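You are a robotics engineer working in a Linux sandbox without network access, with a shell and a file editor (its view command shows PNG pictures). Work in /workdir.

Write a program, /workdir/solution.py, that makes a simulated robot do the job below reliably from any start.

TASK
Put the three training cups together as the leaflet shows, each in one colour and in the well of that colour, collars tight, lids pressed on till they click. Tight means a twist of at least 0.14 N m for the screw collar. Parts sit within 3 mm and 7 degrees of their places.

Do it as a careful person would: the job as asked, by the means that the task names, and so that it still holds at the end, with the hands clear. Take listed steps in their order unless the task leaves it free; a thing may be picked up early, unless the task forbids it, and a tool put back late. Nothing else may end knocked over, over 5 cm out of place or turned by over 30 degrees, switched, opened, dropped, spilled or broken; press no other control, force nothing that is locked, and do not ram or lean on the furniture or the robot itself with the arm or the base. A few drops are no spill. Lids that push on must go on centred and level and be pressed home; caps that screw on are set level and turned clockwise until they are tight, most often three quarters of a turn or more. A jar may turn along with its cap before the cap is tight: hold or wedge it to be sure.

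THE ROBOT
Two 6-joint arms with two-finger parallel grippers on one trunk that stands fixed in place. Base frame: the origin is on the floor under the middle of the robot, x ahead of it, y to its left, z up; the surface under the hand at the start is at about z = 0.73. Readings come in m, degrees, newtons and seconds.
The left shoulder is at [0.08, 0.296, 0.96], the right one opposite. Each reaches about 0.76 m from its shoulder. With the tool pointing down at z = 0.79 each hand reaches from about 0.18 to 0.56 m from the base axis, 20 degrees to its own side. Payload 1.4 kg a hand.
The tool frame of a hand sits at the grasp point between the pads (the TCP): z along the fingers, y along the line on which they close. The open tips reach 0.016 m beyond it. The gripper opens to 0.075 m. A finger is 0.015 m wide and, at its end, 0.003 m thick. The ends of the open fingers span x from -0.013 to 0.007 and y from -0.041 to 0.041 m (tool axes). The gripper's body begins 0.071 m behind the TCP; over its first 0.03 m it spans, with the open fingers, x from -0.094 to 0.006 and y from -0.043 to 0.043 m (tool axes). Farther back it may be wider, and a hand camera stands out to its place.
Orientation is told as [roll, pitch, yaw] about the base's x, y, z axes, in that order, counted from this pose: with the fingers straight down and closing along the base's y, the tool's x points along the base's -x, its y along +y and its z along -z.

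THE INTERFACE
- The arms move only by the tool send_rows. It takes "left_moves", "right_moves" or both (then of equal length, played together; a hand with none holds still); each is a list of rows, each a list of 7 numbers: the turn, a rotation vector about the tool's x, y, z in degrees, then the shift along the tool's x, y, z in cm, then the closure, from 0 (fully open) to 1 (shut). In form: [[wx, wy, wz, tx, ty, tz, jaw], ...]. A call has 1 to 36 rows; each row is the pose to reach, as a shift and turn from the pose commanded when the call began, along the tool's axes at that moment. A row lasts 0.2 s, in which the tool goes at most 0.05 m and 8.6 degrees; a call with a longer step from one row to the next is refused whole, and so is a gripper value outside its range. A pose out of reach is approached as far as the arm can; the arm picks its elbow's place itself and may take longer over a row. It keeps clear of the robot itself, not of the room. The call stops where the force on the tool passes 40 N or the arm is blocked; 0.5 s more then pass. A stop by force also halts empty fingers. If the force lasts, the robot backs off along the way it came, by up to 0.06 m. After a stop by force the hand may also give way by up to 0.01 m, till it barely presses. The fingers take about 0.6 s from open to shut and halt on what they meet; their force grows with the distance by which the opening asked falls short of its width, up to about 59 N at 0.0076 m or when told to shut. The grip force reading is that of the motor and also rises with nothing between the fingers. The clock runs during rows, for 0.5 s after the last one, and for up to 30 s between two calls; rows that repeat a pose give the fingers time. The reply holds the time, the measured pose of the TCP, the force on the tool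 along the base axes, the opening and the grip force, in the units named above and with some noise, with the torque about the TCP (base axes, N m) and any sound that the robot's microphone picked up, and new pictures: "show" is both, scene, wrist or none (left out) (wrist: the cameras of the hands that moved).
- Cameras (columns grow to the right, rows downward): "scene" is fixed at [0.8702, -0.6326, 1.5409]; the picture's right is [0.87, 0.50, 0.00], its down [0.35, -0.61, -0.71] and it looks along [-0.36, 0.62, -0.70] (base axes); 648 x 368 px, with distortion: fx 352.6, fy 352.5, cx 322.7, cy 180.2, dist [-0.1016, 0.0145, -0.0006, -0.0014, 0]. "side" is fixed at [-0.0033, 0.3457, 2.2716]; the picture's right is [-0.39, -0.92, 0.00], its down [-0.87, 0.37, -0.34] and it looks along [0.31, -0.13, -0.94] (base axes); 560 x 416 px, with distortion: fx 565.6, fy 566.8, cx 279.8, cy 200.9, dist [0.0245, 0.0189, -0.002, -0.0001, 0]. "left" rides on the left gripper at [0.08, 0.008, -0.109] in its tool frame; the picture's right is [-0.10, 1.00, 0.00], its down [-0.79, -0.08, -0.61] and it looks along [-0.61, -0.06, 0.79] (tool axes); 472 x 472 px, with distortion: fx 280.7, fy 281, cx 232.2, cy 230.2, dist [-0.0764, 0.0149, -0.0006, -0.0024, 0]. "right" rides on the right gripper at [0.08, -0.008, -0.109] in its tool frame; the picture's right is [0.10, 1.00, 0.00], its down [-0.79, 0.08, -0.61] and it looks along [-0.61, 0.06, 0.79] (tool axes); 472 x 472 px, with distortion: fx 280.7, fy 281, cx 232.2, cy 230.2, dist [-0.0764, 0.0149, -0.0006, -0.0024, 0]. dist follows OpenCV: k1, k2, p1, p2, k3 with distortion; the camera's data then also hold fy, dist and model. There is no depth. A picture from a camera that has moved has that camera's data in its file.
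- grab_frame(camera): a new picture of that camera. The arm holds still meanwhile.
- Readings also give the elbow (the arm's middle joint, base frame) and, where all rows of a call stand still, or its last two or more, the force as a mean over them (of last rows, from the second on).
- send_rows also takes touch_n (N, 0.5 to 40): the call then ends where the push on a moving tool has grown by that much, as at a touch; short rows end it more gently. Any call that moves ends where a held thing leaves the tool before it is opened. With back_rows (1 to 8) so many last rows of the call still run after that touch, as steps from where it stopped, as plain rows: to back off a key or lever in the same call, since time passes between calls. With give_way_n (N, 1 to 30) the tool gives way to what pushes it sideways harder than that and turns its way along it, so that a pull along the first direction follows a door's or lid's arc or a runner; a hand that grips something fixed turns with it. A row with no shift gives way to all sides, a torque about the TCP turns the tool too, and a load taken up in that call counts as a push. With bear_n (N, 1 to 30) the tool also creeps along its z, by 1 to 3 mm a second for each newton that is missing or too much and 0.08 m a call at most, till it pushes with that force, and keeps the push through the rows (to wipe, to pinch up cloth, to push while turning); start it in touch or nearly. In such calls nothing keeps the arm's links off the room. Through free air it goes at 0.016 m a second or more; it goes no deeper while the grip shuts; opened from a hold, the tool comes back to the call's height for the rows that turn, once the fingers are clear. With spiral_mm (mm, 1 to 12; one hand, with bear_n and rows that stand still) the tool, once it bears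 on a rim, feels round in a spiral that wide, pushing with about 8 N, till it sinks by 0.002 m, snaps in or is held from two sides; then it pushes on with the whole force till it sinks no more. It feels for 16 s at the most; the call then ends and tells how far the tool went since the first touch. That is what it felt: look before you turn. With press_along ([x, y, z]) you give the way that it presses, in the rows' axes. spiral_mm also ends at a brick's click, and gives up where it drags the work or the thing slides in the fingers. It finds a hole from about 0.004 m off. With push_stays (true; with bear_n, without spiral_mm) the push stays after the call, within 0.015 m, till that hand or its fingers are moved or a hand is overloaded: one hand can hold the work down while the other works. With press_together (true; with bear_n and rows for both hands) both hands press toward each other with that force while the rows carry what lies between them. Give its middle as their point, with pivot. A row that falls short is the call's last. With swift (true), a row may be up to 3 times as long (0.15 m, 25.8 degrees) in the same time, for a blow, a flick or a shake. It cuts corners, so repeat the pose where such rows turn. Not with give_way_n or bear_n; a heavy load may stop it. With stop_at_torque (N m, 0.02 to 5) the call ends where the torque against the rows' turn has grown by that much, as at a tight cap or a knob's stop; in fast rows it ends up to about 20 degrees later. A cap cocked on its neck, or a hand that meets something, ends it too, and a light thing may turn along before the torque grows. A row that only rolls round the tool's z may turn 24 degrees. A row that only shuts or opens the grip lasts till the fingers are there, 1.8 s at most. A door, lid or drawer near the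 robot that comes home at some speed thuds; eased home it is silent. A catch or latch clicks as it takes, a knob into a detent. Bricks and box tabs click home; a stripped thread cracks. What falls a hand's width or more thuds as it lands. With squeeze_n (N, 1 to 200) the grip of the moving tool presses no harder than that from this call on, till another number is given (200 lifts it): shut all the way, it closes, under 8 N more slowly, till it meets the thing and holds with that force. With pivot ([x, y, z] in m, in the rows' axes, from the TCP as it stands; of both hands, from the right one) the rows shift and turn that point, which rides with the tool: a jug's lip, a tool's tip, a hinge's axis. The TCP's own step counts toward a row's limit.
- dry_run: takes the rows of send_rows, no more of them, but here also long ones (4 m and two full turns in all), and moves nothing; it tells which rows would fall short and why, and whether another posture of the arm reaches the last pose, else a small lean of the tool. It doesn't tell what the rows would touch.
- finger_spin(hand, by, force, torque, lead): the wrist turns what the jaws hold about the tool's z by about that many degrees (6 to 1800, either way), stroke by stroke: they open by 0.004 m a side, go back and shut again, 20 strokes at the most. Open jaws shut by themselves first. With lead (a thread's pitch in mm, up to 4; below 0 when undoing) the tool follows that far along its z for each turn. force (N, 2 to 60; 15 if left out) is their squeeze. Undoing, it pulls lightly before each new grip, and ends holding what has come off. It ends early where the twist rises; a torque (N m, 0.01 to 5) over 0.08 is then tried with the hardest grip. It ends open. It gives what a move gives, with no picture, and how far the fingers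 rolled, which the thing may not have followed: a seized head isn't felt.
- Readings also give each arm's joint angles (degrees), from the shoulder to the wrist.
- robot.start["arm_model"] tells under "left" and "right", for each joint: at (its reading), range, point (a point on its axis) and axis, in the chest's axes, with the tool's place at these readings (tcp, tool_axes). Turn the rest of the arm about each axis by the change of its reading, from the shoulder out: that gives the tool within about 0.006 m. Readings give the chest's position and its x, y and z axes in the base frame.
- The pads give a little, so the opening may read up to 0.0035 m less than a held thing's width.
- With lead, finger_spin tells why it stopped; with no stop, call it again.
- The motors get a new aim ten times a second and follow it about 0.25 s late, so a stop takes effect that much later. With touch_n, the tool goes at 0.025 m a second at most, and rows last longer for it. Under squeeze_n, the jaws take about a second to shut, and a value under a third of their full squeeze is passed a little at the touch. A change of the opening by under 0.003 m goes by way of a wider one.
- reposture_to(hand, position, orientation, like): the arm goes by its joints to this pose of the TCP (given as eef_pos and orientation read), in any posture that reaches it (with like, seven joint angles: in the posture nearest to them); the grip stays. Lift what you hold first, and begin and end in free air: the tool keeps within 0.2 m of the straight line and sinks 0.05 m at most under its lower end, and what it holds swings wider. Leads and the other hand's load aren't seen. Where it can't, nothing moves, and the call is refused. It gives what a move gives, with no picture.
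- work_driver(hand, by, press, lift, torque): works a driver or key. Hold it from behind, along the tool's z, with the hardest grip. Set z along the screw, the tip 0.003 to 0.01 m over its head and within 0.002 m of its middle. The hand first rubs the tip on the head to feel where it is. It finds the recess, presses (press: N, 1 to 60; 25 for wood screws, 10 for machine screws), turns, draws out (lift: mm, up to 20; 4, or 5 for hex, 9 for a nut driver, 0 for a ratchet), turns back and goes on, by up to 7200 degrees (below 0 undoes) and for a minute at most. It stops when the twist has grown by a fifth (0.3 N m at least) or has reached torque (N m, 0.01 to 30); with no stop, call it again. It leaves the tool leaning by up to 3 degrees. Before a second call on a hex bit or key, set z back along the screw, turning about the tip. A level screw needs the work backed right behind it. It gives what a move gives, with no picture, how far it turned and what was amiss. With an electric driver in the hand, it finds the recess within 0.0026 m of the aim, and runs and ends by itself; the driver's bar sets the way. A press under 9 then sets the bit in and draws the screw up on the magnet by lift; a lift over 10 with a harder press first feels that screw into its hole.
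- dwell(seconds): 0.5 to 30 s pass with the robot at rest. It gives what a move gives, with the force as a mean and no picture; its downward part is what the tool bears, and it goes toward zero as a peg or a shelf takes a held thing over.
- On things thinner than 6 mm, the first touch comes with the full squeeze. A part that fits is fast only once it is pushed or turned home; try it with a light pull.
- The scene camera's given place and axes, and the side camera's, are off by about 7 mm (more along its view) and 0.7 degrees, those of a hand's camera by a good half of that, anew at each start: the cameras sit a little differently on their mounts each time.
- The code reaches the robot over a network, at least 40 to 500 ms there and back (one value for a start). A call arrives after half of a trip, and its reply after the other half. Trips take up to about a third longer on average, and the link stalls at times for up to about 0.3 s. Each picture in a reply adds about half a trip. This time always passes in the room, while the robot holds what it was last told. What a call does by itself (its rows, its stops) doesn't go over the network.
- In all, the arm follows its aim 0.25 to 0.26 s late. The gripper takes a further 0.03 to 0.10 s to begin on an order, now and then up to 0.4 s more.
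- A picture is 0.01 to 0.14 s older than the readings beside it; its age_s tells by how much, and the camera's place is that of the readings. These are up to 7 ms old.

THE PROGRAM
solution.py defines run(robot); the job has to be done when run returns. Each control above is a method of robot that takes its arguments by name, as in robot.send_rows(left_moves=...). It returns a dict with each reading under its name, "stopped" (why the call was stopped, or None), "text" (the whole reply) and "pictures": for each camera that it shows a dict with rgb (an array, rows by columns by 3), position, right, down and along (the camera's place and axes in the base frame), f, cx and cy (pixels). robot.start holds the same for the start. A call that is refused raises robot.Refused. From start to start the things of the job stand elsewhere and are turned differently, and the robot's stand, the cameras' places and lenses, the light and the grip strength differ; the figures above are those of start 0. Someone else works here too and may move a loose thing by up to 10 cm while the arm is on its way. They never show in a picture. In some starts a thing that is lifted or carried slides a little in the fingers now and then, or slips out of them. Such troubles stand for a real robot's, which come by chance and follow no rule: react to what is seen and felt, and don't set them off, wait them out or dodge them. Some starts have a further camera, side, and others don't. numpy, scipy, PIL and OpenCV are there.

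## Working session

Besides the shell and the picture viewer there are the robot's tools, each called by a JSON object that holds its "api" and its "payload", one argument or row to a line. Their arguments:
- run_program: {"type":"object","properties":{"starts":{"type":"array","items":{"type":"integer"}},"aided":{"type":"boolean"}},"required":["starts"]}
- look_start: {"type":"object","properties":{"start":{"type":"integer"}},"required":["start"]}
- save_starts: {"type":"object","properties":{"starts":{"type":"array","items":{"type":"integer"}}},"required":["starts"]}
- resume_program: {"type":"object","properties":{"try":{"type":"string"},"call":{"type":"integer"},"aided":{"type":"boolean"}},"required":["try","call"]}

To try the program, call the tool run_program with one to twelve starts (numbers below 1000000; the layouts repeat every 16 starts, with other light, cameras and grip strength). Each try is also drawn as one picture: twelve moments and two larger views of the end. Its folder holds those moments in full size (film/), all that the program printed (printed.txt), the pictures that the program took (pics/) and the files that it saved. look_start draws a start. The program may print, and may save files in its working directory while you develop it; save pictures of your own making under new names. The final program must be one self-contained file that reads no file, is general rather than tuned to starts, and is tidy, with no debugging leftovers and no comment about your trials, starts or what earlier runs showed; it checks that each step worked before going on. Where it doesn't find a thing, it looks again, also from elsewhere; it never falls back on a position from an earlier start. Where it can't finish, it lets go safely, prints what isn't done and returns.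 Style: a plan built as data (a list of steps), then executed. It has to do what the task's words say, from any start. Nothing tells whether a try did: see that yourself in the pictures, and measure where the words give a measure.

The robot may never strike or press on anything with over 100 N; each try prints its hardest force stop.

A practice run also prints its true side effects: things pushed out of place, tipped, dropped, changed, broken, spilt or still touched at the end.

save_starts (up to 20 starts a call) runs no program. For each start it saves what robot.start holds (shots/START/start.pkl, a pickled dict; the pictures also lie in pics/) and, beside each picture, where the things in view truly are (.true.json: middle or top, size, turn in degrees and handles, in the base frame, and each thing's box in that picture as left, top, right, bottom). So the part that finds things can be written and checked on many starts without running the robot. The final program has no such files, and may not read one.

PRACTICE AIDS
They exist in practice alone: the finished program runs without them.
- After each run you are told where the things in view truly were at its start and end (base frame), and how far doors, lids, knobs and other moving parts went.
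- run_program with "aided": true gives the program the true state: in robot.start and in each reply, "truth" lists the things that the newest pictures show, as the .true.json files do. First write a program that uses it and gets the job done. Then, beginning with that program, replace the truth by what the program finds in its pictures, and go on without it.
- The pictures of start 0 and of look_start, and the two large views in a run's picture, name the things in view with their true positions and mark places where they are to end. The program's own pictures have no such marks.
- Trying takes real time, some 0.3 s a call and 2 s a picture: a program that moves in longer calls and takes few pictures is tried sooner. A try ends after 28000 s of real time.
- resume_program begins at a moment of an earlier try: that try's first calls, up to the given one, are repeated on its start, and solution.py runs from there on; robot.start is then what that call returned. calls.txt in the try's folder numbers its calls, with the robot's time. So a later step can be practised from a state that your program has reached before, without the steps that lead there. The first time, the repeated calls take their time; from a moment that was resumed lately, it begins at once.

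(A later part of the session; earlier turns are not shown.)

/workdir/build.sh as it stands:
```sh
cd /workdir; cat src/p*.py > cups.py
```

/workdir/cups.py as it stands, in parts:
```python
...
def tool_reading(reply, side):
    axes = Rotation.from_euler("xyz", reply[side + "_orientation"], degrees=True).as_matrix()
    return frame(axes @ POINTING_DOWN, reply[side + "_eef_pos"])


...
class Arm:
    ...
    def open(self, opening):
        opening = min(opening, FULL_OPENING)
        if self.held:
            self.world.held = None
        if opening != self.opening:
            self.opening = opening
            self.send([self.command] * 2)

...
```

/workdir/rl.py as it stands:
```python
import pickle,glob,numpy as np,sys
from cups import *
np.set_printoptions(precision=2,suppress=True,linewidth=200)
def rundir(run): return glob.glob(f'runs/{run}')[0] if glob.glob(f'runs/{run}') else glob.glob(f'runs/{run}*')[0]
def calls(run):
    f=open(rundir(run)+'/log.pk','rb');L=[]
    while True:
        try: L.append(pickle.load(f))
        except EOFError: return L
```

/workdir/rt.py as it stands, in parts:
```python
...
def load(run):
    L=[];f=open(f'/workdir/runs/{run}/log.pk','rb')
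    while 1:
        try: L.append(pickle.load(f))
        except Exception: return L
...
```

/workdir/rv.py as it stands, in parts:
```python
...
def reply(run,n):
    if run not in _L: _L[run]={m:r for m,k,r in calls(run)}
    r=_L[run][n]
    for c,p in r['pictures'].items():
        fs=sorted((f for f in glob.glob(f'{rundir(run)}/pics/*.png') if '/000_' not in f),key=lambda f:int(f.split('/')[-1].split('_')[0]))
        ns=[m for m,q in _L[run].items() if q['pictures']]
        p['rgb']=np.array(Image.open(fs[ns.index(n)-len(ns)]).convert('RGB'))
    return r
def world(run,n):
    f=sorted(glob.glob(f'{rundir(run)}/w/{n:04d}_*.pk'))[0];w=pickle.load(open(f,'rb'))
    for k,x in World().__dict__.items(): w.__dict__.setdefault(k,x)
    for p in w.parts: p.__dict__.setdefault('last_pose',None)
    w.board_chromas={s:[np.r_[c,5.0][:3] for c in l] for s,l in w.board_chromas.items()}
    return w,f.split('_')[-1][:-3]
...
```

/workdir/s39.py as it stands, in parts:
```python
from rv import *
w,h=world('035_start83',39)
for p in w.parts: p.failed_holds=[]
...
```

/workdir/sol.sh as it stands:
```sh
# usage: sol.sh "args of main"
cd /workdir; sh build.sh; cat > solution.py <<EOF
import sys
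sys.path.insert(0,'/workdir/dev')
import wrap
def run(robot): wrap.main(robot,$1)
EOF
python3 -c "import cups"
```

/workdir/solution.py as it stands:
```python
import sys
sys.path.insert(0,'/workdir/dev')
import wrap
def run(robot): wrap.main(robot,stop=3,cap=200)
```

View /workdir/v/a.png

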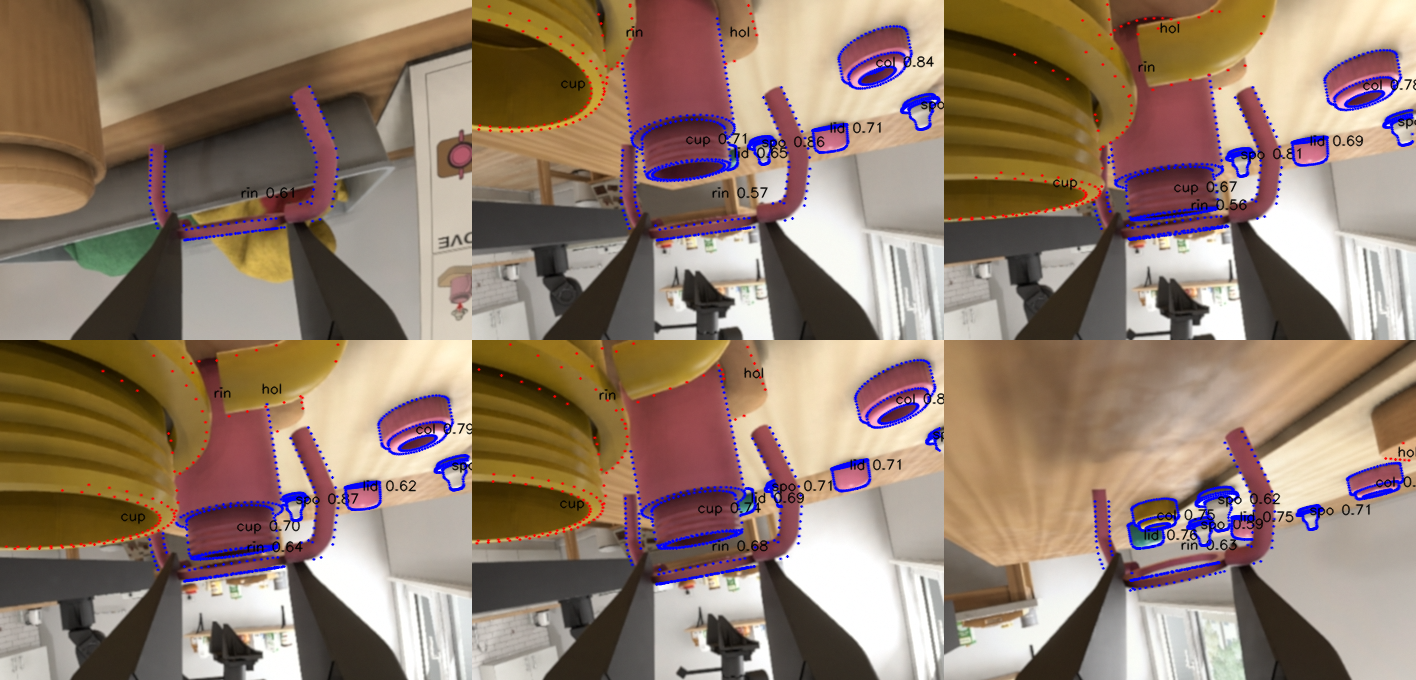

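```bash
cd /workdir; export OMP_NUM_THREADS=1; sed -n 30,42p runs/035_start83/calls.txt | cut -c1-120; cat > s40.py <<'E'
from rv import *
i,n,w,arms,ch=pickle.load(open('runs/035_start83/w/step02_24.pk','rb'))
w,h=world('035_start83',39)
r=reply('035_start83',38)
for s,d in arms.items():
    d.update(command=tool_reading(r,s),adrift=True,opening=FULL_OPENING,parked=s=='right')
ch={(p.kind,p.colour):p for p in w.parts if p.colour!=WHITE}
pickle.dump((2,38,w,arms,ch),open('v/res83.pk','wb'));print(arms)
E
python s40.py; sh sol.sh "resume='/workdir/v/res83.pk',stop=3,cap=200"
```

```text
30 81.0 s send_rows
31 82.9 s send_rows
32 83.7 s send_rows
33 88.0 s send_rows
34 89.3 s send_rows
35 91.5 s send_rows
36 92.4 s reposture_to
37 94.2 s send_rows
38 95.5 s send_rows
39 96.3 s send_rows
40 98.7 s send_rows
41 99.5 s send_rows
42 102.2 s send_rows
{'left': {'side': 'left', 'command': array([[-0.94,  0.32,  0.13,  0.32],
       [ 0.32,  0.95, -0.05,  0.35],
       [-0.14, -0.  , -0.99,  0.9 ],
       [ 0.  ,  0.  ,  0.  ,  1.  ]]), 'opening': 0.075, 'lag': array([ 0., -0., -0., -0.,  0.,  0.]), 'learning_rate': 0.25, 'parked': False, 'adrift': True}, 'right': {'side': 'right', 'command': array([[-0.74,  0.66,  0.15,  0.28],
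       [ 0.64,  0.75, -0.13, -0.52],
       [-0.2 , -0.  , -0.98,  0.98],
       [ 0.  ,  0.  ,  0.  ,  1.  ]]), 'opening': 0.075, 'lag': array([ 0., -0., -0., -0.,  0.,  0.]), 'learning_rate': 0.25, 'parked': True, 'adrift': True}}
```

{"api": "resume_program", "payload": {
  "try": "035_start83",
  "call": 38,
  "aided": true
}}

```text
start 83: the program ran to its end; ended at 196 s after 39 calls; force stops 0; side effects: none; picture: runs/037_start83/film.png
truly, at the start (base frame, m): training cup middle [0.319, 0.412, 0.756], turned -86.0 degrees; handle ring middle [0.6, -0.1, 0.771], turned -90.0 degrees; drinking spout middle [0.371, -0.313, 0.749], turned 56.0 degrees; training cup middle [0.336, 0.209, 0.756], turned 97.0 degrees; handle ring middle [0.612, 0.164, 0.77], turned -105.0 degrees; drinking spout middle [0.375, -0.105, 0.751], turned -171.0 degrees; training cup middle [0.58, 0.329, 0.79], turned 133.0 degrees; handle ring middle [0.6, -0.01, 0.771], turned -90.0 degrees; drinking spout middle [0.344, -0.227, 0.749], turned -63.0 degrees; screw collar middle [0.52, -0.206, 0.753], turned 57.0 degrees; cup lid middle [0.637, -0.4, 0.758], turned -147.0 degrees; screw collar middle [0.551, -0.382, 0.753], turned 91.0 degrees; cup lid middle [0.523, -0.476, 0.747], turned 43.0 degrees; screw collar middle [0.695, -0.194, 0.749], turned -173.0 degrees; cup lid middle [0.631, -0.305, 0.758], turned -142.0 degrees; cup holder middle [0.455, -0.01, 0.754], turned -90.0 degrees
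truly, at the end (base frame, m): training cup middle [0.455, 0.084, 0.797], turned 165.0 degrees; handle ring middle [0.6, -0.1, 0.771], turned -90.0 degrees; drinking spout middle [0.371, -0.313, 0.749], turned 56.0 degrees; training cup middle [0.336, 0.209, 0.756], turned 97.0 degrees; handle ring middle [0.612, 0.164, 0.77], turned -105.0 degrees; drinking spout middle [0.375, -0.105, 0.751], turned -171.0 degrees; training cup middle [0.58, 0.329, 0.79], turned 133.0 degrees; handle ring middle [0.6, -0.01, 0.771], turned -90.0 degrees; drinking spout middle [0.344, -0.227, 0.749], turned -63.0 degrees; screw collar middle [0.52, -0.206, 0.753], turned 57.0 degrees; cup lid middle [0.637, -0.4, 0.758], turned -147.0 degrees; screw collar middle [0.551, -0.382, 0.753], turned 91.0 degrees; cup lid middle [0.523, -0.476, 0.747], turned 43.0 degrees; screw collar middle [0.695, -0.194, 0.749], turned -173.0 degrees; cup lid middle [0.631, -0.305, 0.758], turned -142.0 degrees; cup holder middle [0.455, -0.01, 0.754], turned -90.0 degrees
```

```bash
cd /workdir; export OMP_NUM_THREADS=1; cut -c1-200 runs/037_start83/out.txt | head -48; awk '$1>=28 && $1<=90' runs/035_start76/out.txt | grep -v creep | cut -c1-200 | head -70
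```

```text
38 95s ===== 2 stand the teal cup in its well real 51 cpu 1
39 96s     regain None
40 97s     travel l [328.3 351.8 903.3] q[ 50  85 -27] d0.316 lean10 [-1.1 0.2 -1.3]
41 98s   look l +teal cup | teal cup [343.6 409.1 756.3] t89.7 h-145 q0.84/141 err[8.5 -1.0 0.6] T90 Y-54.0 | holder [461.4 -12.7 740.9] t0.0 h-0 q0.67/101
41 98s  plan t teal cup [343.6 409.1 756.3] t89.7 h-145 q0.84/141 err[8.5 -1.0 0.6] T90 Y-54.0 l [290.3 371.1 760.6] q[28 98 20] d0.278 lean8 b90 w52 c10.7 -> [255.4 -34.6 755.8]
42 102s     travel l [294.6 365.3 810.1] q[40 98 21] d0.292 lean8 [-2.9 0.9 -2.6]
43 103s   look l | teal cup [343.5 409.1 757.0] t90.4 h-145 q0.75/172 err[8.5 -1.1 0.6] T90 Y-54.0 | holder [461.3 -12.9 740.9] t0.0 h-0 UNSEEN
44 108s     creep [-2.3 -1.1 -0.8] [-0.2 0.4 0.0] F [-0.6, -0.2, 0.3]
45 110s     creep [-1.3 -0.3 0.1] [-0.0 0.2 -0.2] F [-0.4, 0.1, 0.8]
46 113s     closed 51.3
48 116s   look l | teal cup [340.4 407.6 786.6] t90.1 h-145 q0.51/133 err[8.4 -1.8 0.6] T89 Y-53.0 | holder [461.3 -12.9 740.9] t0.0 h-0 UNSEEN grip [0.3 0.1 0.1] [1.1 0.0 -0.1] w51.3
48 116s  placing l [300.7 10.9 760.0] q[ 35  90 -78] d0.361 lean1
50 128s     travel l [300.7 10.9 780.0] q[ 38  90 -78] d0.363 lean1 [0.6 2.0 -3.9]
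51 129s   look l | teal cup [254.0 -36.0 779.9] t89.1 h45 q0.68/131 err[5.6 0.7 0.7] T89 Y139.0 | holder [461.3 -13.0 740.9] t0.0 h-0 UNSEEN err[6.3 -3.0 0.4] T0 Y-90.0 grip [0.3 -0.1 0.6] [-0.9 1.2 0
52 133s     creep free [0.7 0.3 -1.2] [0.0 0.1 0.1] F [-0.6, 0.6, 0.4]
52 133s     let go
55 137s   look l | teal cup [252.5 -32.8 757.3] t89.9 h45 q0.71/171 err[6.2 0.8 1.4] T90 Y135.0 | holder [461.5 -13.1 740.9] t0.0 h-0 UNSEEN err[6.5 -3.1 0.4] T0 Y-90.0
55 137s  plan t teal cup [252.5 -32.8 757.3] t89.9 h45 q0.71/171 err[6.2 0.8 1.4] T90 Y135.0 l [297.8 12.9 761.6] q[28 65 77] d0.347 lean25 b65 w52 c3.4 -> False
58 149s     travel l [309.7 30.8 806.8] q[38 65 73] d0.354 lean25 [-2.8 1.0 -3.4]
59 149s   look l | teal cup [252.1 -34.0 756.1] t90.4 h45 q0.81/132 err[5.7 -0.3 -0.2] T90 Y135.0 | holder [461.6 -13.2 740.9] t0.0 h-1 UNSEEN err[6.6 -3.2 0.4] T0 Y-90.0
60 155s     creep [-1.1 0.4 0.2] [0.2 0.3 -0.1] F [0.7, 0.3, -0.3]
61 157s     closed 51.4
63 160s   look l | teal cup [248.5 -32.6 783.3] t90.7 h45 q0.77/101 err[6.0 -0.7 -0.3] T90 Y135.0 | holder [461.5 -13.1 740.9] t0.0 h-1 UNSEEN err[6.5 -3.1 0.4] T0 Y-90.0 grip [1.5 -0.2 0.7] [-0.7 0.3
63 160s  placing l [458.5 83.1 814.5] q[-54 106   7] d0.239 lean65
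64 167s     travel l [458.5 72.3 859.3] q[-33 114   1] d0.267 lean62 [0.1 1.2 -2.9]
65 168s   look l | teal cup [463.2 82.0 796.7] t12.0 h-14 q0.79/103 err[8.0 -4.1 0.6] T11 Y164.0 | holder [461.6 -13.3 740.9] t0.0 h-1 q0.76/63 err[6.6 -3.3 0.4] T0 Y-90.0 grip [1.7 -0.2 -0.2] [-2.8 0
66 171s     creep [2.7 -0.7 3.5] [-0.4 -0.6 0.3] F [-0.7, -0.8, -0.2]
67 172s   look l | teal cup [459.1 84.7 776.0] t12.3 h-19 q0.78/102 err[8.1 -3.7 -0.1] T12 Y162.0 | holder [461.5 -13.3 740.9] t0.0 h-1 q0.76/90 err[6.5 -3.3 0.4] T0 Y-90.0 grip [1.8 -0.1 0.2] [-0.8 0
68 175s     creep [2.4 0.4 1.2] [-0.0 -0.4 0.2] F [-0.6, 0.4, -0.1]
69 176s   look l | teal cup [460.2 85.1 778.7] t12.1 h-16 q0.77/103 err[7.3 -4.1 0.6] T12 Y164.0 | holder [461.4 -13.3 740.9] t0.0 h-1 q0.73/85 err[6.4 -3.3 0.4] T0 Y-90.0 grip [1.7 -0.0 0.2] [-0.8 0.
70 178s     creep [2.0 -0.4 3.1] [-0.2 -0.4 0.1] F [0.5, -0.3, -0.8]
71 179s   look l | teal cup [459.4 83.9 776.6] t12.1 h-18 q0.77/103 err[7.5 -3.4 0.6] T12 Y164.0 | holder [461.5 -13.4 740.9] t0.0 h-1 q0.72/85 err[6.5 -3.4 0.4] T0 Y-90.0 grip [1.7 0.0 0.3] [0.3 0.1 
72 187s     creep pace free [1.0 0.2 1.8] [-0.0 -0.2 -0.1] F [0.4, -0.5, -0.3]
73 190s     creep pace free [0.2 0.7 -0.6] [-0.1 0.1 0.2] F [-0.8, 0.6, 0.2]
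74 191s   look l | teal cup [462.6 81.4 748.6] t0.3 h-16 q0.75/63 err[7.3 -3.7 0.6] T1 Y165.0 | holder [461.5 -13.4 740.9] t0.0 h-1 q0.69/57 err[6.5 -3.4 0.4] T0 Y-90.0 grip [1.6 0.0 0.3] [0.2 -0.0 0.
74 191s     let go
77 196s   look l | teal cup [462.2 81.1 747.7] t0.7 h-10 q0.80/92 err[7.6 -3.3 -0.3] T0 Y165.0 | holder [461.2 -13.3 740.9] t0.0 h-0 q0.73/71 err[6.2 -3.3 0.4] T0 Y-90.0
77 196s END real 137 cpu 7
77 196s     holder [461.2 -13.3 740.9] t0.0 h-0 q0.73/71 err[6.2 -3.3 0.4] T0 Y-90.0
77 196s     teal cup [462.0 81.7 748.3] t0.0 h-10 q0.80/92 err[7.0 -2.3 0.3] T0 Y165.0
77 196s     yellow cup [393.1 213.8 756.2] t90.1 h-173 UNSEEN err[8.4 -1.1 0.1] T90 Y97.0
77 196s     pink cup [592.0 324.8 740.9] t0.4 h-20 UNSEEN err[12.3 -4.4 -0.1] T0 Y133.0
77 196s     teal ring [606.3 -105.5 797.2] t0.6 h89 q0.87/85 err[6.1 -5.3 1.7] T0 Y-90.0
77 196s     yellow ring [621.0 159.2 796.3] t0.6 h75 q0.75/159 err[9.2 -4.8 1.8] T0 Y-105.0
77 196s     pink ring [607.0 -15.3 797.9] t0.3 h89 q0.74/58 err[7.0 -5.1 2.4] T0 Y-90.0
77 196s     spout [383.4 -107.5 732.5] t8.5 h0 UNSEEN err[5.6 -2.4 0.3] T8 Y-171.0
77 196s     spout [374.2 -316.1 730.0] t0.0 h2 UNSEEN err[3.2 -3.2 -0.0] T0 Y56.0
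77 196s     spout [348.2 -229.6 730.0] t0.0 h-5 UNSEEN err[4.2 -2.7 -0.0] T0 Y-63.0
28 66s     travel l [581.3 173.3 887.7] q[ 56  78 -28] d0.491 lean25 [1.5 1.1 -5.9]
29 67s   look l | 
30 70s     travel l [570.2 377.0 899.3] q[ 77  83 -27] d0.512 lean15 [-0.9 2.6 -6.3]
31 71s   look l +spout | 
31 71s     holder [458.6 38.7 740.8] t0.0 h-0 UNSEEN
31 71s     teal cup [584.5 211.6 741.2] t0.5 h11 q0.74/171 err[4.9 -0.6 0.2] T0 Y69.0
31 71s     yellow cup [340.6 345.5 730.0] t0.1 h-20 UNSEEN err[3.6 0.6 0.0] T0 Y-93.0
31 71s     pink cup [513.7 412.1 741.0] t0.1 h-1 q0.77/51 err[4.7 1.0 0.0] T0 Y179.0
31 71s     teal ring [649.5 -140.7 795.4] t0.2 h162 UNSEEN err[4.6 -2.6 0.9] T0 Y-18.0
31 71s     yellow ring [605.2 299.8 795.3] t0.5 h96 q0.86/198 err[5.4 -0.2 0.8] T0 Y-84.0
31 71s     pink ring [682.3 142.5 789.9] t7.5 h163 q0.66/83 err[5.4 -1.6 1.6] T7 Y-17.0
31 71s     spout [341.4 -162.9 729.9] t0.0 h-5 UNSEEN err[3.4 -1.9 -0.1] T0 Y-60.0
31 71s     spout [688.2 -338.4 736.5] t22.3 h1 UNSEEN err[3.4 -3.4 0.1] T25 Y132.0
31 71s     spout [689.4 -7.7 739.5] t22.5 h9 q0.75/134 err[3.7 2.4 3.0] T23 Y151.0
31 71s     teal collar [556.1 -428.0 730.1] t0.0 h4 UNSEEN err[3.1 -3.0 0.6] T0 Y109.0
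31 71s     yellow collar [536.1 -176.4 741.2] t0.1 h-12 UNSEEN err[4.0 -2.4 0.7] T0 Y167.0
31 71s     pink collar [432.5 -206.1 741.0] t0.0 h-25 UNSEEN err[3.5 -2.0 0.5] T0 Y24.0
31 71s     teal lid [551.6 -263.5 740.8] t0.1 h-14 UNSEEN err[3.7 -2.5 0.3] T0 Y86.0
31 71s     yellow lid [380.4 50.0 736.2] t14.2 h172 UNSEEN err[4.1 -1.4 0.2] T15 Y93.0
31 71s     pink lid [422.7 -428.4 730.1] t0.1 h0 UNSEEN err[2.7 -2.4 0.6] T0 Y-16.0
31 71s ===== 1 make room round the holder real 86 cpu 9
31 71s PRINT moving away pink ring
31 71s  plan t pink ring [682.3 142.5 789.9] t7.5 h163 q0.66/83 err[5.4 -1.6 1.6] T7 Y-17.0 l [677.4 141.9 795.4] q[ 26 105  27] d0.497 lean42 b45 w56 c7.3 -> [290.0 180.0 782.9]
32 82s     travel l [644.4 138.3 832.8] q[ 23 106  28] d0.472 lean42 [-2.9 4.4 -13.1]
33 82s   look l | pink ring [682.0 142.7 789.9] t7.5 h163 q0.78/194 err[5.0 -1.3 1.6] T7 Y-17.0
40 106s PRINT recover  the left hand did not get the grip it meant to
42 109s PRINT moving away pink ring
43 113s     travel l [650.4 164.9 848.4] q[ 47  74 -25] d0.507 lean35 [-1.8 1.1 -6.3]
45 115s   look l ~pink ring | pink ring [668.1 139.5 767.1] t59.4 h121 q0.77/115 err[3.7 1.7 2.7] T59 Y-47.0
46 119s     travel l [638.5 114.7 837.4] q[ 45 106  25] d0.507 lean35 [-2.1 0.1 -6.4]
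47 120s   look l | pink ring [668.8 138.0 765.9] t59.4 h121 q0.73/106 err[4.5 0.2 1.4] T59 Y-47.0
47 120s  NOPLAN pink ring [668.8 138.0 765.9] t59.4 h121 q0.73/106 err[4.5 0.2 1.4] T59 Y-47.0
48 123s     travel l [630.6 161.3 854.1] q[ 41  73 -26] d0.492 lean35 [0.8 0.6 7.7]
49 124s   look l | pink ring [667.9 138.9 766.5] t59.3 h120 q0.72/74 err[3.3 1.0 1.9] T59 Y-47.0
50 127s     travel l [638.0 114.1 836.7] q[ 45 106  25] d0.506 lean35 [-2.3 -1.0 -7.3]
51 128s   look l | pink ring [668.8 138.0 765.9] t59.4 h121 q0.73/107 err[4.3 0.2 1.5] T59 Y-47.0
51 128s  NOPLAN pink ring [668.8 138.0 765.9] t59.4 h121 q0.73/107 err[4.3 0.2 1.5] T59 Y-47.0
51 128s  plan s pink ring [668.8 138.0 765.9] t59.4 h121 q0.73/107 err[4.3 0.2 1.5] T59 Y-47.0 l [671.2 128.0 790.3] q[ 16 136  10] d0.498 lean60 b78 w4 c3.3 -> False
53 136s     travel l [633.5 106.4 814.9] q[ 15 139  14] d0.478 lean60 [-0.6 -0.6 6.0]
54 137s   look l | pink ring [668.2 138.1 766.1] t59.4 h121 q0.80/31 err[3.7 0.3 1.7] T59 Y-47.0
57 147s     closed 3.7
59 150s   look l | pink ring [668.4 138.9 790.6] t61.4 h111 UNSEEN err[-0.1 6.1 -0.1] T67 Y-46.0 grip [0.0 0.0 0.0] [0.0 0.0 0.0] w3.7
59 150s PRINT put aside pink ring
59 150s  placing None
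59 150s  placing None
59 150s  placing None
59 150s  placing None
60 153s     travel l [673.6 127.0 812.1] q[ 40 147  19] d0.527 lean64 [4.8 -2.5 -0.2]
61 154s   look l | pink ring [663.3 140.3 786.3] t59.6 h121 UNSEEN err[0.6 1.3 -1.0] T66 Y-44.0 grip [0.0 0.0 0.0] [0.0 0.0 0.0] w3.7
62 157s     let go
65 162s   look l | pink ring [660.5 135.9 767.6] t59.5 h122 q0.78/46 err[0.6 -1.6 3.2] T59 Y-47.0
65 162s PRINT moving away pink ring
66 166s     travel l [629.7 153.8 861.1] q[ 58  76 -26] d0.513 lean30 [1.4 0.2 8.4]
68 169s   look l | pink ring [664.9 138.2 765.8] t60.0 h123 q0.75/107 err[5.0 0.5 1.5] T59 Y-47.0
69 172s     travel l [620.9 111.4 859.4] q[ 62 104  26] d0.516 lean30 [-1.2 -0.6 -2.3]
70 173s   look l | pink ring [665.1 138.0 765.5] t59.8 h122 q0.72/106 err[5.0 0.3 1.2] T59 Y-47.0
70 173s  NOPLAN pink ring [665.1 138.0 765.5] t59.8 h122 q0.72/106 err[5.0 0.3 1.2] T59 Y-47.0
71 176s     travel l [633.9 155.5 859.1] q[ 62  76 -26] d0.516 lean30 [0.6 1.6 1.3]
72 177s   look l ~teal ring | pink ring [664.8 138.8 766.0] t59.8 h122 q0.75/126 err[4.7 1.1 1.7] T59 Y-47.0
73 180s     travel l [620.7 111.9 859.6] q[ 61 104  26] d0.516 lean30 [-1.6 -0.9 -3.8]
74 181s   look l | pink ring [665.2 138.0 765.4] t59.7 h122 q0.72/107 err[5.0 0.3 1.0] T59 Y-47.0
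74 181s  NOPLAN pink ring [665.2 138.0 765.4] t59.7 h122 q0.72/107 err[5.0 0.3 1.0] T59 Y-47.0
74 181s  plan s pink ring [665.2 138.0 765.4] t59.7 h122 q0.72/107 err[5.0 0.3 1.0] T59 Y-47.0 l [667.8 128.3 789.7] q[ 11 136  11] d0.491 lean61 b77 w4 c3.5 -> False
76 190s     travel l [629.6 107.0 813.8] q[ 11 139  15] d0.470 lean61 [-1.8 -2.4 7.3]
77 191s   look l | pink ring [664.9 138.0 765.6] t59.5 h122 q0.80/31 err[4.6 0.3 1.1] T59 Y-47.0
79 198s     closed 3.5
81 201s   look l | pink ring [664.6 137.3 789.1] t62.4 h112 UNSEEN err[-0.5 5.4 -2.2] T69 Y-40.0 grip [0.0 0.0 0.0] [0.0 0.0 0.0] w3.5
81 201s PRINT put aside pink ring
81 201s  placing None
81 201s  placing None
```

```bash
cd /workdir; ls; wc -l src/*.py cups.py; awk 'length>120' cups.py | head; cat build.sh; cat sol.sh
```

```text
G.pkl
__pycache__
arm_start0_left.pkl
arm_start0_right.pkl
arm_start10_left.pkl
arm_start10_right.pkl
arm_start13_left.pkl
arm_start13_right.pkl
arm_start3_left.pkl
arm_start3_right.pkl
b1.py
build.sh
c1.py
c2.py
cams.pkl
close_023_start0.pk
close_023_start3.pk
cups.py
cups_024.py
cups_026.py
cups_030.py
cups_031.py
cups_034.py
dev
dt_004_start0_left.pkl
dt_004_start0_right.pkl
dt_004_start10_left.pkl
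dt_004_start10_right.pkl
dt_004_start13_left.pkl
dt_004_start13_right.pkl
dt_004_start3_left.pkl
dt_004_start3_right.pkl
e1.py
e2.py
e3.py
ed.py
f1.py
f2.py
fing.pkl
h1.py
h2.py
h3.py
kin0.py
lab
lk.py
lp.py
mont.py
mv.py
o1.txt
o2.txt
pg.py
pg2.py
pics
pix.npy
pp.py
pv.py
rl.py
rt.py
runs
rv.py
s1.py
s10.py
s11.py
s12.py
s13.py
s14.py
s15.py
s16.py
s17.py
s18.py
s19.py
s2.py
s20.py
s21.py
s22.py
s23.py
s24.py
s25.py
s26.py
s27.py
s28.py
s29.py
s3.py
s30.py
s31.py
s32.py
s33.py
s34.py
s35.py
s36.py
s37.py
s38.py
s39.py
s4.py
s40.py
s5.py
s6.py
s7.py
s8.py
s9.py
sc.py
shots
sl.py
so.py
sol.sh
solution.py
sq.sh
src
src_031
src_034
src_ctx6
start0
t1.py
t10.py
t11.py
t2.py
t3.py
t4.py
t5.py
t6.py
t7.py
t8.py
t9.py
tr.py
tt.py
tv.py
v
vo.py
zv.py
   214 src/p1_geo.py
   190 src/p2_shapes.py
   329 src/p3_vision.py
   508 src/p4_world.py
   389 src/p5_plan.py
   767 src/p6_exec.py
  2397 cups.py
  4794 total
cd /workdir; cat src/p*.py > cups.py
# usage: sol.sh "args of main"
cd /workdir; sh build.sh; cat > solution.py <<EOF
import sys
sys.path.insert(0,'/workdir/dev')
import wrap
def run(robot): wrap.main(robot,$1)
EOF
python3 -c "import cups"
```

```bash
cd /workdir; cat src/p1_geo.py src/p2_shapes.py
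```

```text
"""Put three training cups together in their holder with a two-armed robot.

The hand cameras find the parts by fitting their outlines to picture edges. One
Kalman filter holds the parts' poses and the arms' reading errors. The job is a
list of steps; each is planned from the newest estimate, done, and checked.
"""
import contextlib
import functools
import math
from collections import Counter, namedtuple
from dataclasses import dataclass, field

import cv2
import numpy as np
from scipy import fft
from scipy.spatial import cKDTree
from scipy.spatial.transform import Rotation

MM = 1e-3
DEG = math.pi / 180
UP = np.array([0.0, 0.0, 1.0])

TABLE_Z = 0.730
BOARD_Z = 0.741
TEAL, YELLOW, PINK, WHITE = range(4)
CUP_COLOURS = (TEAL, YELLOW, PINK)
COLOUR_NAMES = ("teal", "yellow", "pink", "white")


class Trouble(Exception):
    """A step did not go as planned."""


# ---------------------------------------------------------------- geometry

def unit(v):
    return v / (np.linalg.norm(v, axis=-1, keepdims=True) + 1e-12)


def cross(a, b):
    a, b = np.asarray(a, float), np.asarray(b, float)
    return a[..., [1, 2, 0]] * b[..., [2, 0, 1]] - a[..., [2, 0, 1]] * b[..., [1, 2, 0]]


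def turn(vector):
    """Rotation matrix of a rotation vector."""
    x, y, z = (float(part) for part in vector)
    angle = math.sqrt(x * x + y * y + z * z) + 1e-12
    a, b, c = math.sin(angle) / angle, 2 * (math.sin(angle / 2) / angle) ** 2, math.cos(angle)
    return np.array([[c + b * x * x, b * x * y - a * z, b * x * z + a * y],
                     [b * x * y + a * z, c + b * y * y, b * y * z - a * x],
                     [b * x * z - a * y, b * y * z + a * x, c + b * z * z]])


def turn_vector(matrix):
    (xx, xy, xz), (yx, yy, yz), (zx, zy, zz) = matrix.tolist()
    axis, cos = np.array([zy - yz, xz - zx, yx - xy]) / 2, (xx + yy + zz - 1) / 2
    if cos < -0.99:
        return Rotation.from_matrix(matrix).as_rotvec()
    sin = math.hypot(*axis) + 1e-12
    return axis * math.atan2(sin, cos) / sin


def frame(axes=None, origin=(0, 0, 0)):
    pose = np.eye(4)
    if axes is not None:
        pose[:3, :3] = axes
    pose[:3, 3] = origin
    return pose


def shift(x=0.0, y=0.0, z=0.0):
    return frame(origin=(x, y, z))


def spin(angle):
    return frame(turn((0, 0, angle)))


def inverse(pose):
    return frame(pose[:3, :3].T, -pose[:3, :3].T @ pose[:3, 3])


def carry(pose, points):
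    """Points moved by one pose or by a stack of poses."""
    return points @ np.swapaxes(pose[..., :3, :3], -1, -2) + pose[..., None, :3, 3]


def nudge(pose, step):
    """The pose shifted by step[:3] and turned about its own origin by step[3:]."""
    return frame(turn(step[3:]) @ pose[:3, :3], pose[:3, 3] + step[:3])


def offset(pose, base):
    """The step that nudges base onto pose."""
    return np.r_[pose[:3, 3] - base[:3, 3], turn_vector(pose[:3, :3] @ base[:3, :3].T)]


def lever(arm):
    """Matrix that turns a step about one point into the step about a point `arm` away."""
    matrix = np.eye(6)
    matrix[:3, 3:] = cross(arm, np.eye(3))
    return matrix


def tilt_of(pose):
    return math.acos(np.clip(pose[2, 2], -1, 1))


def heading_of(pose):
    """Direction of the pose's y axis seen from above, counted from the base's y."""
    return math.atan2(-pose[0, 1], pose[1, 1])


def wrapped(angle, period=2 * math.pi):
    return (angle + period / 2) % period - period / 2


def spread(across, height, tilt, heading):
    """Covariance of a pose from its standard deviations."""
    return np.diag(np.array([across, across, height, tilt, tilt, heading]) ** 2)


# ---------------------------------------------------------------- arm kinematics

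SIDES = {"left": 1, "right": -1}
POINTING_DOWN = np.diag([-1.0, 1.0, -1.0])
JOINT_RANGE = np.array([[-148, 148], [-88, 118], [2, 175], [-88, 88], [2, 178], [-118, 118]]) * DEG
JOINT_STIFFNESS = np.array([80, 80, 80, 10, 5, 5])
UPPER_ARM, FOREARM, WRIST_LINK = 0.264, np.array([0.245, 0.0, 0.06]), 0.074
WRIST_TO_TCP = np.array([-0.044, 0.0, -0.1663])


def shoulder(side):
    return np.array([0.06, 0.3 * SIDES[side], 0.96])


def hand_axes(heading, pitch):
    """Tool axes with the fingers pointing `pitch` out from straight down, toward `heading`."""
    return turn((0, 0, heading)) @ turn((0, -pitch, 0)) @ POINTING_DOWN


def chain(side, q):
    """Tool pose, joint axes and points on them for the joint angles q."""
    sign = SIDES[side]
    links = (((0, 0, -sign), q[0], (0.02, 0, 0)),
             ((0, 1, 0), q[1], (0, 0, UPPER_ARM)),
             ((0, 1, 0), q[2] - math.pi / 2, FOREARM),
             ((0, 1, 0), q[3] - math.pi / 2, (0, 0, -WRIST_LINK)),
             ((sign, 0, 0), q[4] - math.pi / 2, (0, 0, 0)),
             ((0, 0, sign), q[5], WRIST_TO_TCP))
    rotation, point, axes, points = np.eye(3), shoulder(side), [], []
    for axis, angle, link in links:
        axes.append(rotation @ axis)
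        points.append(point)
        rotation = rotation @ turn(np.multiply(axis, angle))
        point = point + rotation @ link
    return frame(rotation @ POINTING_DOWN, point), np.array(axes), np.array(points)


def joints(side, pose):
    """Joint angles for one tool pose or a stack, and the shoulder-to-wrist stretch."""
    sign = SIDES[side]
    axes = pose[..., :3, :3] @ POINTING_DOWN
    wrist = pose[..., :3, 3] - axes @ WRIST_TO_TCP - shoulder(side)
    swing = np.arctan2(wrist[..., 1], wrist[..., 0])
    cos, sin = np.cos(swing)[..., None], np.sin(swing)[..., None]
    ahead = cos * axes[..., 0, :] + sin * axes[..., 1, :]
    aside = cos * axes[..., 1, :] - sin * axes[..., 0, :]
    pitch = np.arctan2(ahead[..., 2], axes[..., 2, 2])
    out = np.hypot(wrist[..., 0], wrist[..., 1]) - 0.02 + WRIST_LINK * np.sin(pitch)
    rise = wrist[..., 2] + WRIST_LINK * np.cos(pitch)
    stretch, fore = np.hypot(out, rise), np.linalg.norm(FOREARM)
    bend = np.arccos(np.clip((stretch ** 2 - UPPER_ARM ** 2 - fore ** 2) / (2 * UPPER_ARM * fore), -1, 1))
    lift = np.arctan2(out, rise) - np.arctan2(fore * np.sin(bend), UPPER_ARM + fore * np.cos(bend))
    elbow = bend + math.atan2(FOREARM[2], FOREARM[0])
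    q = np.stack([-sign * swing, lift, elbow, pitch - lift - elbow + math.pi,
                  math.pi / 2 - sign * np.arcsin(np.clip(aside[..., 2], -1, 1)),
                  sign * np.arctan2(aside[..., 0], aside[..., 1])], -1)
    return q, stretch


def jacobian(side, pose):
    """Step of the tool for each joint's turn (6 x 6), and the joints' points."""
    _, axes, points = chain(side, joints(side, pose)[0])
    return np.r_[cross(axes, pose[:3, 3] - points).T, axes.T], points


def tool_reading(reply, side):
    axes = Rotation.from_euler("xyz", reply[side + "_orientation"], degrees=True).as_matrix()
    return frame(axes @ POINTING_DOWN, reply[side + "_eef_pos"])


# The true tool pose is the reading nudged by error_basis @ errors. The errors are: the
# tool's seat (6), joint zeros (6), sag under gravity (4), the stand (6), and a small
# remainder (6) that is forgotten as the arm moves on.
ERROR_MEAN = np.r_[np.zeros(6), np.array([0, -0.6, 0.6, 1.5, 0.3, 0]) * DEG,
                   np.array([2.2, -2.4, 6.5, 6.3]) * DEG,
                   np.array([6, 0, -8]) * MM, np.array([0, -0.7, 0]) * DEG, np.zeros(6)]
ERROR_SIZE = np.r_[[3 * MM] * 3, [0.5 * DEG] * 3, np.array([0.5, 1, 1, 2.2, 2, 2.2]) * DEG,
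                   np.array([1.5, 3, 3.5, 3.5]) * DEG,
                   [7 * MM] * 3, [0.5 * DEG] * 3, [0.6 * MM] * 3, [0.15 * DEG] * 3]
ERROR_COUNT = len(ERROR_MEAN)


def error_basis(side, pose):
    columns, points = jacobian(side, pose)
    hand = pose[:3, 3] - 0.13 * pose[:3, 2]
    loads = ((1, (0.6 * points[2] + 0.5 * points[3] + 0.5 * hand) / 1.6),
             (2, (points[3] + hand) / 2), (3, hand), (4, hand))
    sag = [columns[:, j] * (cross(centre - points[j], -UP) @ columns[3:, j]) for j, centre in loads]
    return np.c_[np.kron(np.eye(2), pose[:3, :3]), columns, np.array(sag).T,
                 lever(pose[:3, 3] - points[0]), np.eye(6)]


# ---------------------------------------------------------------- shapes

RAY_STEPS = np.linspace(0, 1, 48, dtype=np.float32) ** 1.3


def circle(count):
    angles = (np.arange(count) + 0.5) * 2 * math.pi / count
    return np.c_[np.cos(angles), np.sin(angles), np.zeros(count)]


def along(a, b, spacing):
    """Evenly spaced points between a and b."""
    count = max(1, round(np.linalg.norm(b - a) / spacing))
    return a + (b - a) * (np.arange(count)[:, None] + 0.5) / count


def box_points(low, high, spacing):
    """Points on the faces of a box."""
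    ticks = [np.linspace(a, b, int((b - a) / spacing) + 2) for a, b in zip(low, high)]
    grid = np.stack(np.meshgrid(*ticks), -1).reshape(-1, 3)
    return grid[(np.isclose(grid, low) | np.isclose(grid, high)).any(1)]


class Shape:
    """A solid of revolution about z from its (radius, height) profile, with optional handles."""
    CELL = 0.25 * MM
    TUBE = 4 * MM

    def __init__(self, profile, handle=()):
        self.profile = np.array(profile, float) * MM
        self.handle = np.array(handle, float).reshape(-1, 2) * MM
        ends = np.roll(self.profile, -1, 0)
        normals = unit((ends - self.profile)[:, ::-1] * (1, -1))
        self.section = np.zeros((520, 160), np.uint8)
        corners = np.round((self.profile + (0, 0.01)) / self.CELL * 16).astype(np.int32)
        cv2.fillPoly(self.section, [corners], 1, shift=4)

        out, rims, flanks = circle(56), [], []
        for i, (radius, height) in enumerate(self.profile):
            before, after = normals[i - 1], normals[i]
            if radius > MM:
                convex = before[0] * after[1] > before[1] * after[0]
                rims.append(np.c_[radius * out + height * UP, before[0] * out + before[1] * UP,
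                                  after[0] * out + after[1] * UP, cross(UP, out),
                                  np.tile([convex, before @ after < 0.5], (len(out), 1))])
            if after[0] > 0.2:
                flanks += [[*point, *after, sign] for sign in (1, -1)
                           for point in along(self.profile[i], ends[i], 3 * MM)]
        self.rims, self.flanks = np.concatenate(rims), np.array(flanks)

        tubes = [[0, sign * y, z, 0, sign * (b - a)[0], (b - a)[1]] for sign in (1, -1)
                 for a, b in zip(self.handle, self.handle[1:]) for y, z in along(a, b, 3 * MM)]
        self.tubes = np.array(tubes).reshape(-1, 6)
        sketch = np.full((200, 160), 255, np.uint8)
        cv2.polylines(sketch, [np.round((self.handle + (0, 0.08)) * 2000).astype(np.int32)], False, 0)
        self.tube_distance = cv2.distanceTransform(sketch, cv2.DIST_L2, 5) / 2000

        self.cloud = self.surface(4 * MM)
        self.centre = UP * (self.cloud[:, 2].min() + self.cloud[:, 2].max()) / 2
        self.radius = np.linalg.norm(self.cloud - self.centre, axis=1).max() + MM

    def surface(self, spacing):
        patches = []
        for a, b in zip(self.profile, np.roll(self.profile, -1, 0)):
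            if a[0] + b[0] > MM:
                for radius, height in np.r_[[a], along(a, b, spacing)]:
                    patches.append(radius * circle(int(2 * math.pi * radius / spacing) + 1) + height * UP)
        for a, b in zip(self.handle, self.handle[1:]):
            normal = unit(np.array([0, a[1] - b[1], b[0] - a[0]]))
            hoop = self.TUBE * circle(int(0.026 / spacing)) @ np.array([(1, 0, 0), normal, (0, 0, 0)])
            for y, z in along(a, b + unit(b - a) * 3 * MM, spacing):
                patches += [(hoop + (0, y, z)) * (1, sign, 1) for sign in (1, -1)]
        return np.concatenate(patches)

    def contains(self, x, y, z):
        column = np.minimum(np.sqrt(x * x + y * y) / self.CELL + 0.5, 159).astype(int)
        solid = self.section[np.clip((z + 0.01) / self.CELL + 0.5, 0, 519).astype(int), column] > 0
        if len(self.handle):
            gap = self.tube_distance[np.clip((z + 0.08) * 2000 + 0.5, 0, 199).astype(int),
                                     np.minimum(np.abs(y) * 2000 + 0.5, 159).astype(int)]
            solid |= gap * gap + x * x < (self.TUBE - 0.4 * MM) ** 2
        return solid

    def outline(self, eye, colour):
        """Edge points that face the eye: places, tangents, normals, silhouette flags, colours."""
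        point, before, after, tangent, (convex, sharp) = *np.split(self.rims[:, :12], 4, 1), self.rims[:, 12:].T > 0
        first, second = (((eye - point) * normal).sum(1) > 0 for normal in (before, after))
        grazed = convex & (first != second)
        rims = np.c_[point, tangent, unit(before + after), grazed][grazed | (sharp & first & second)]

        radius, height, out, up, sign = self.flanks.T
        cos = (radius - up * (eye[2] - height) / out) / max(math.hypot(eye[0], eye[1]), 1e-6)
        angle = math.atan2(eye[1], eye[0]) + sign * np.arccos(np.clip(cos, -1, 1))
        x, y = np.cos(angle), np.sin(angle)
        flanks = np.c_[radius * x, radius * y, height, -up * x, -up * y, out,
                       out * x, out * y, up, np.ones(len(x))][np.abs(cos) < 1]

        point, tangent = self.tubes[:, :3], unit(self.tubes[:, 3:])
        normal = unit(cross(tangent, eye - point))
        tubes = [np.c_[point + self.TUBE * n, tangent, n, np.ones(len(n))] for n in (normal, -normal)]
        rows = np.concatenate([rims, flanks, *tubes])
        return rows[:, :3], rows[:, 3:6], rows[:, 6:9], rows[:, 9] > 0, np.full(len(rows), colour)


class HolderShape:
    """The wooden holder: three wells, each with a coloured floor and a coloured dot."""
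    HALF = np.array([42 * MM, 145 * MM])
    TOP, FLOOR, WELL, PITCH = 27 * MM, 7.4 * MM, 27 * MM, 95 * MM
    handle = ()

    def __init__(self):
        rows = []
        for colour in CUP_COLOURS:
            well = self.well(colour)
            for centre, radius, count, tint in ((well * (1, 1, 0) + self.TOP * UP, self.WELL, 48, -1),
                                                (well + 0.1 * MM * UP, 20 * MM, 40, colour),
                                                ((-34.3 * MM, well[1], self.TOP + 0.1 * MM), 4.7 * MM, 16, colour)):
                out = circle(count)
                rows.append(np.c_[centre + radius * out, cross(UP, out), out if tint >= 0 else -out,
                                  np.full(count, tint)])
        for out in np.array([(1, 0, 0), (-1, 0, 0), (0, 1, 0), (0, -1, 0)], float):
            middle = out * np.r_[self.HALF, 0] + self.TOP * UP
            half = cross(UP, out) * np.r_[self.HALF - 15 * MM, 0]
            rows.append(np.array([[*point, *unit(half), *out, -1]
                                  for point in along(middle - half, middle + half, 6 * MM)]))
        self.rows = np.concatenate(rows)
        self.cloud = box_points(np.r_[-self.HALF, 0], np.r_[self.HALF, self.TOP], 6 * MM)
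        self.centre, self.radius = UP * self.TOP / 2, 0.152

    def well(self, colour):
        return np.array([0, self.PITCH * (1 - colour), self.FLOOR])

    def contains(self, x, y, z):
        aside = y - np.clip(np.round(y / self.PITCH), -1, 1) * self.PITCH
        hollow = (x * x + aside * aside < self.WELL ** 2) & (z > self.FLOOR)
        return (np.abs(x) < self.HALF[0]) & (np.abs(y) < self.HALF[1]) & (z > 0) & (z < self.TOP) & ~hollow

    def outline(self, eye, colour):
        rows = self.rows
        return rows[:, :3], rows[:, 3:6], rows[:, 6:9], rows[:, 9] >= 0, rows[:, 9].astype(int)


def blocks(shape, starts, directions, length=1.0):
    """Which of the rays, given in the shape's frame, run into it."""
    middle = ((shape.centre - starts) * directions).sum(1)
    square = shape.radius ** 2 - ((shape.centre - starts) ** 2).sum(1) + middle ** 2
    half = np.sqrt(np.maximum(square, 0))
    near, far = np.maximum(middle - half, 0.8 * MM), np.minimum(middle + half, length)
    hit = (square > 0) & (far > near)
    if hit.any():
        first = (starts[hit] + near[hit, None] * directions[hit]).T.astype(np.float32)
        run = ((far - near)[hit, None] * directions[hit]).T.astype(np.float32)
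        hit[hit] = shape.contains(*(first[..., None] + run[..., None] * RAY_STEPS)).any(1)
    return hit


SHAPES = {
    "cup": Shape([(0, 0), (24, 0), (25.9, 2.5), (25.9, 80.1), (21.1, 80), (21.1, 83), (21.7, 85), (21.7, 95.3),
                  (20.8, 97.8), (18.3, 97.8), (18.3, 3), (0, 3)]),
    "ring": Shape([(22.2, 0), (28, 0), (28, 4.1), (22.2, 4.1)],
                  [(30, 0.2), (45.5, -1.4), (50.4, -17.9), (50.3, -25.2), (43.5, -51)]),
    "spout": Shape([(0, 0), (16.6, 0), (17.6, 1.3), (17.6, 6), (20.8, 6), (21, 8), (12.5, 8), (12.5, 19),
                    (8.1, 25.4), (7.5, 35.3), (6.5, 36.9), (5, 37.9), (0, 38)]),
    "collar": Shape([(22.8, 0), (26.5, 0), (26.5, 17.1), (25.7, 18.2), (21.6, 18.1), (21.5, 23.6), (20.2, 25),
                     (13.8, 24.9), (13.5, 15.6), (22.8, 15.6)]),
    "lid": Shape([(22, 0), (24.9, 0), (24.9, 25.9), (23.9, 29.8), (22.2, 32.4), (19.2, 34.6), (15.9, 35.1),
                  (0, 35.1), (0, 32), (22, 29)]),
    "peg": Shape([(0, 0), (24.5, 0), (24.5, 58), (21.5, 61), (0, 61)]),
    "floor": Shape([(0, 0), (20, 0), (20, 1), (0, 1)]),
    "holder": HolderShape(),
}
ASSEMBLY = ("cup", "ring", "spout", "collar", "lid")

# Ways a part may lie: tilt, number of directions to try, over which angle, and whether it is usual.
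LIES = {
    "cup": ((0, 1, 360, True), (90, 24, 360, False)),
    "ring": ((0, 18, 180, True), (65, 36, 360, True), (180, 18, 180, False)),
    "spout": ((0, 1, 360, True), (22, 6, 360, True), (115, 12, 360, False)),
    "collar": ((0, 1, 360, True), (20, 6, 360, True), (90, 12, 360, False), (180, 1, 360, False)),
    "lid": ((0, 1, 360, True), (20, 6, 360, True), (90, 12, 360, False), (180, 1, 360, False)),
}


def resting(kind, tilt, heading, level, x=0.0, y=0.0):
    """Pose of a part that touches the given level, its middle over (x, y)."""
    shape, axes = SHAPES[kind], turn((0, 0, heading)) @ turn((0, tilt, 0))
    middle = axes @ shape.centre
    return frame(axes, (x - middle[0], y - middle[1], level - (shape.cloud @ axes[2]).min()))
```

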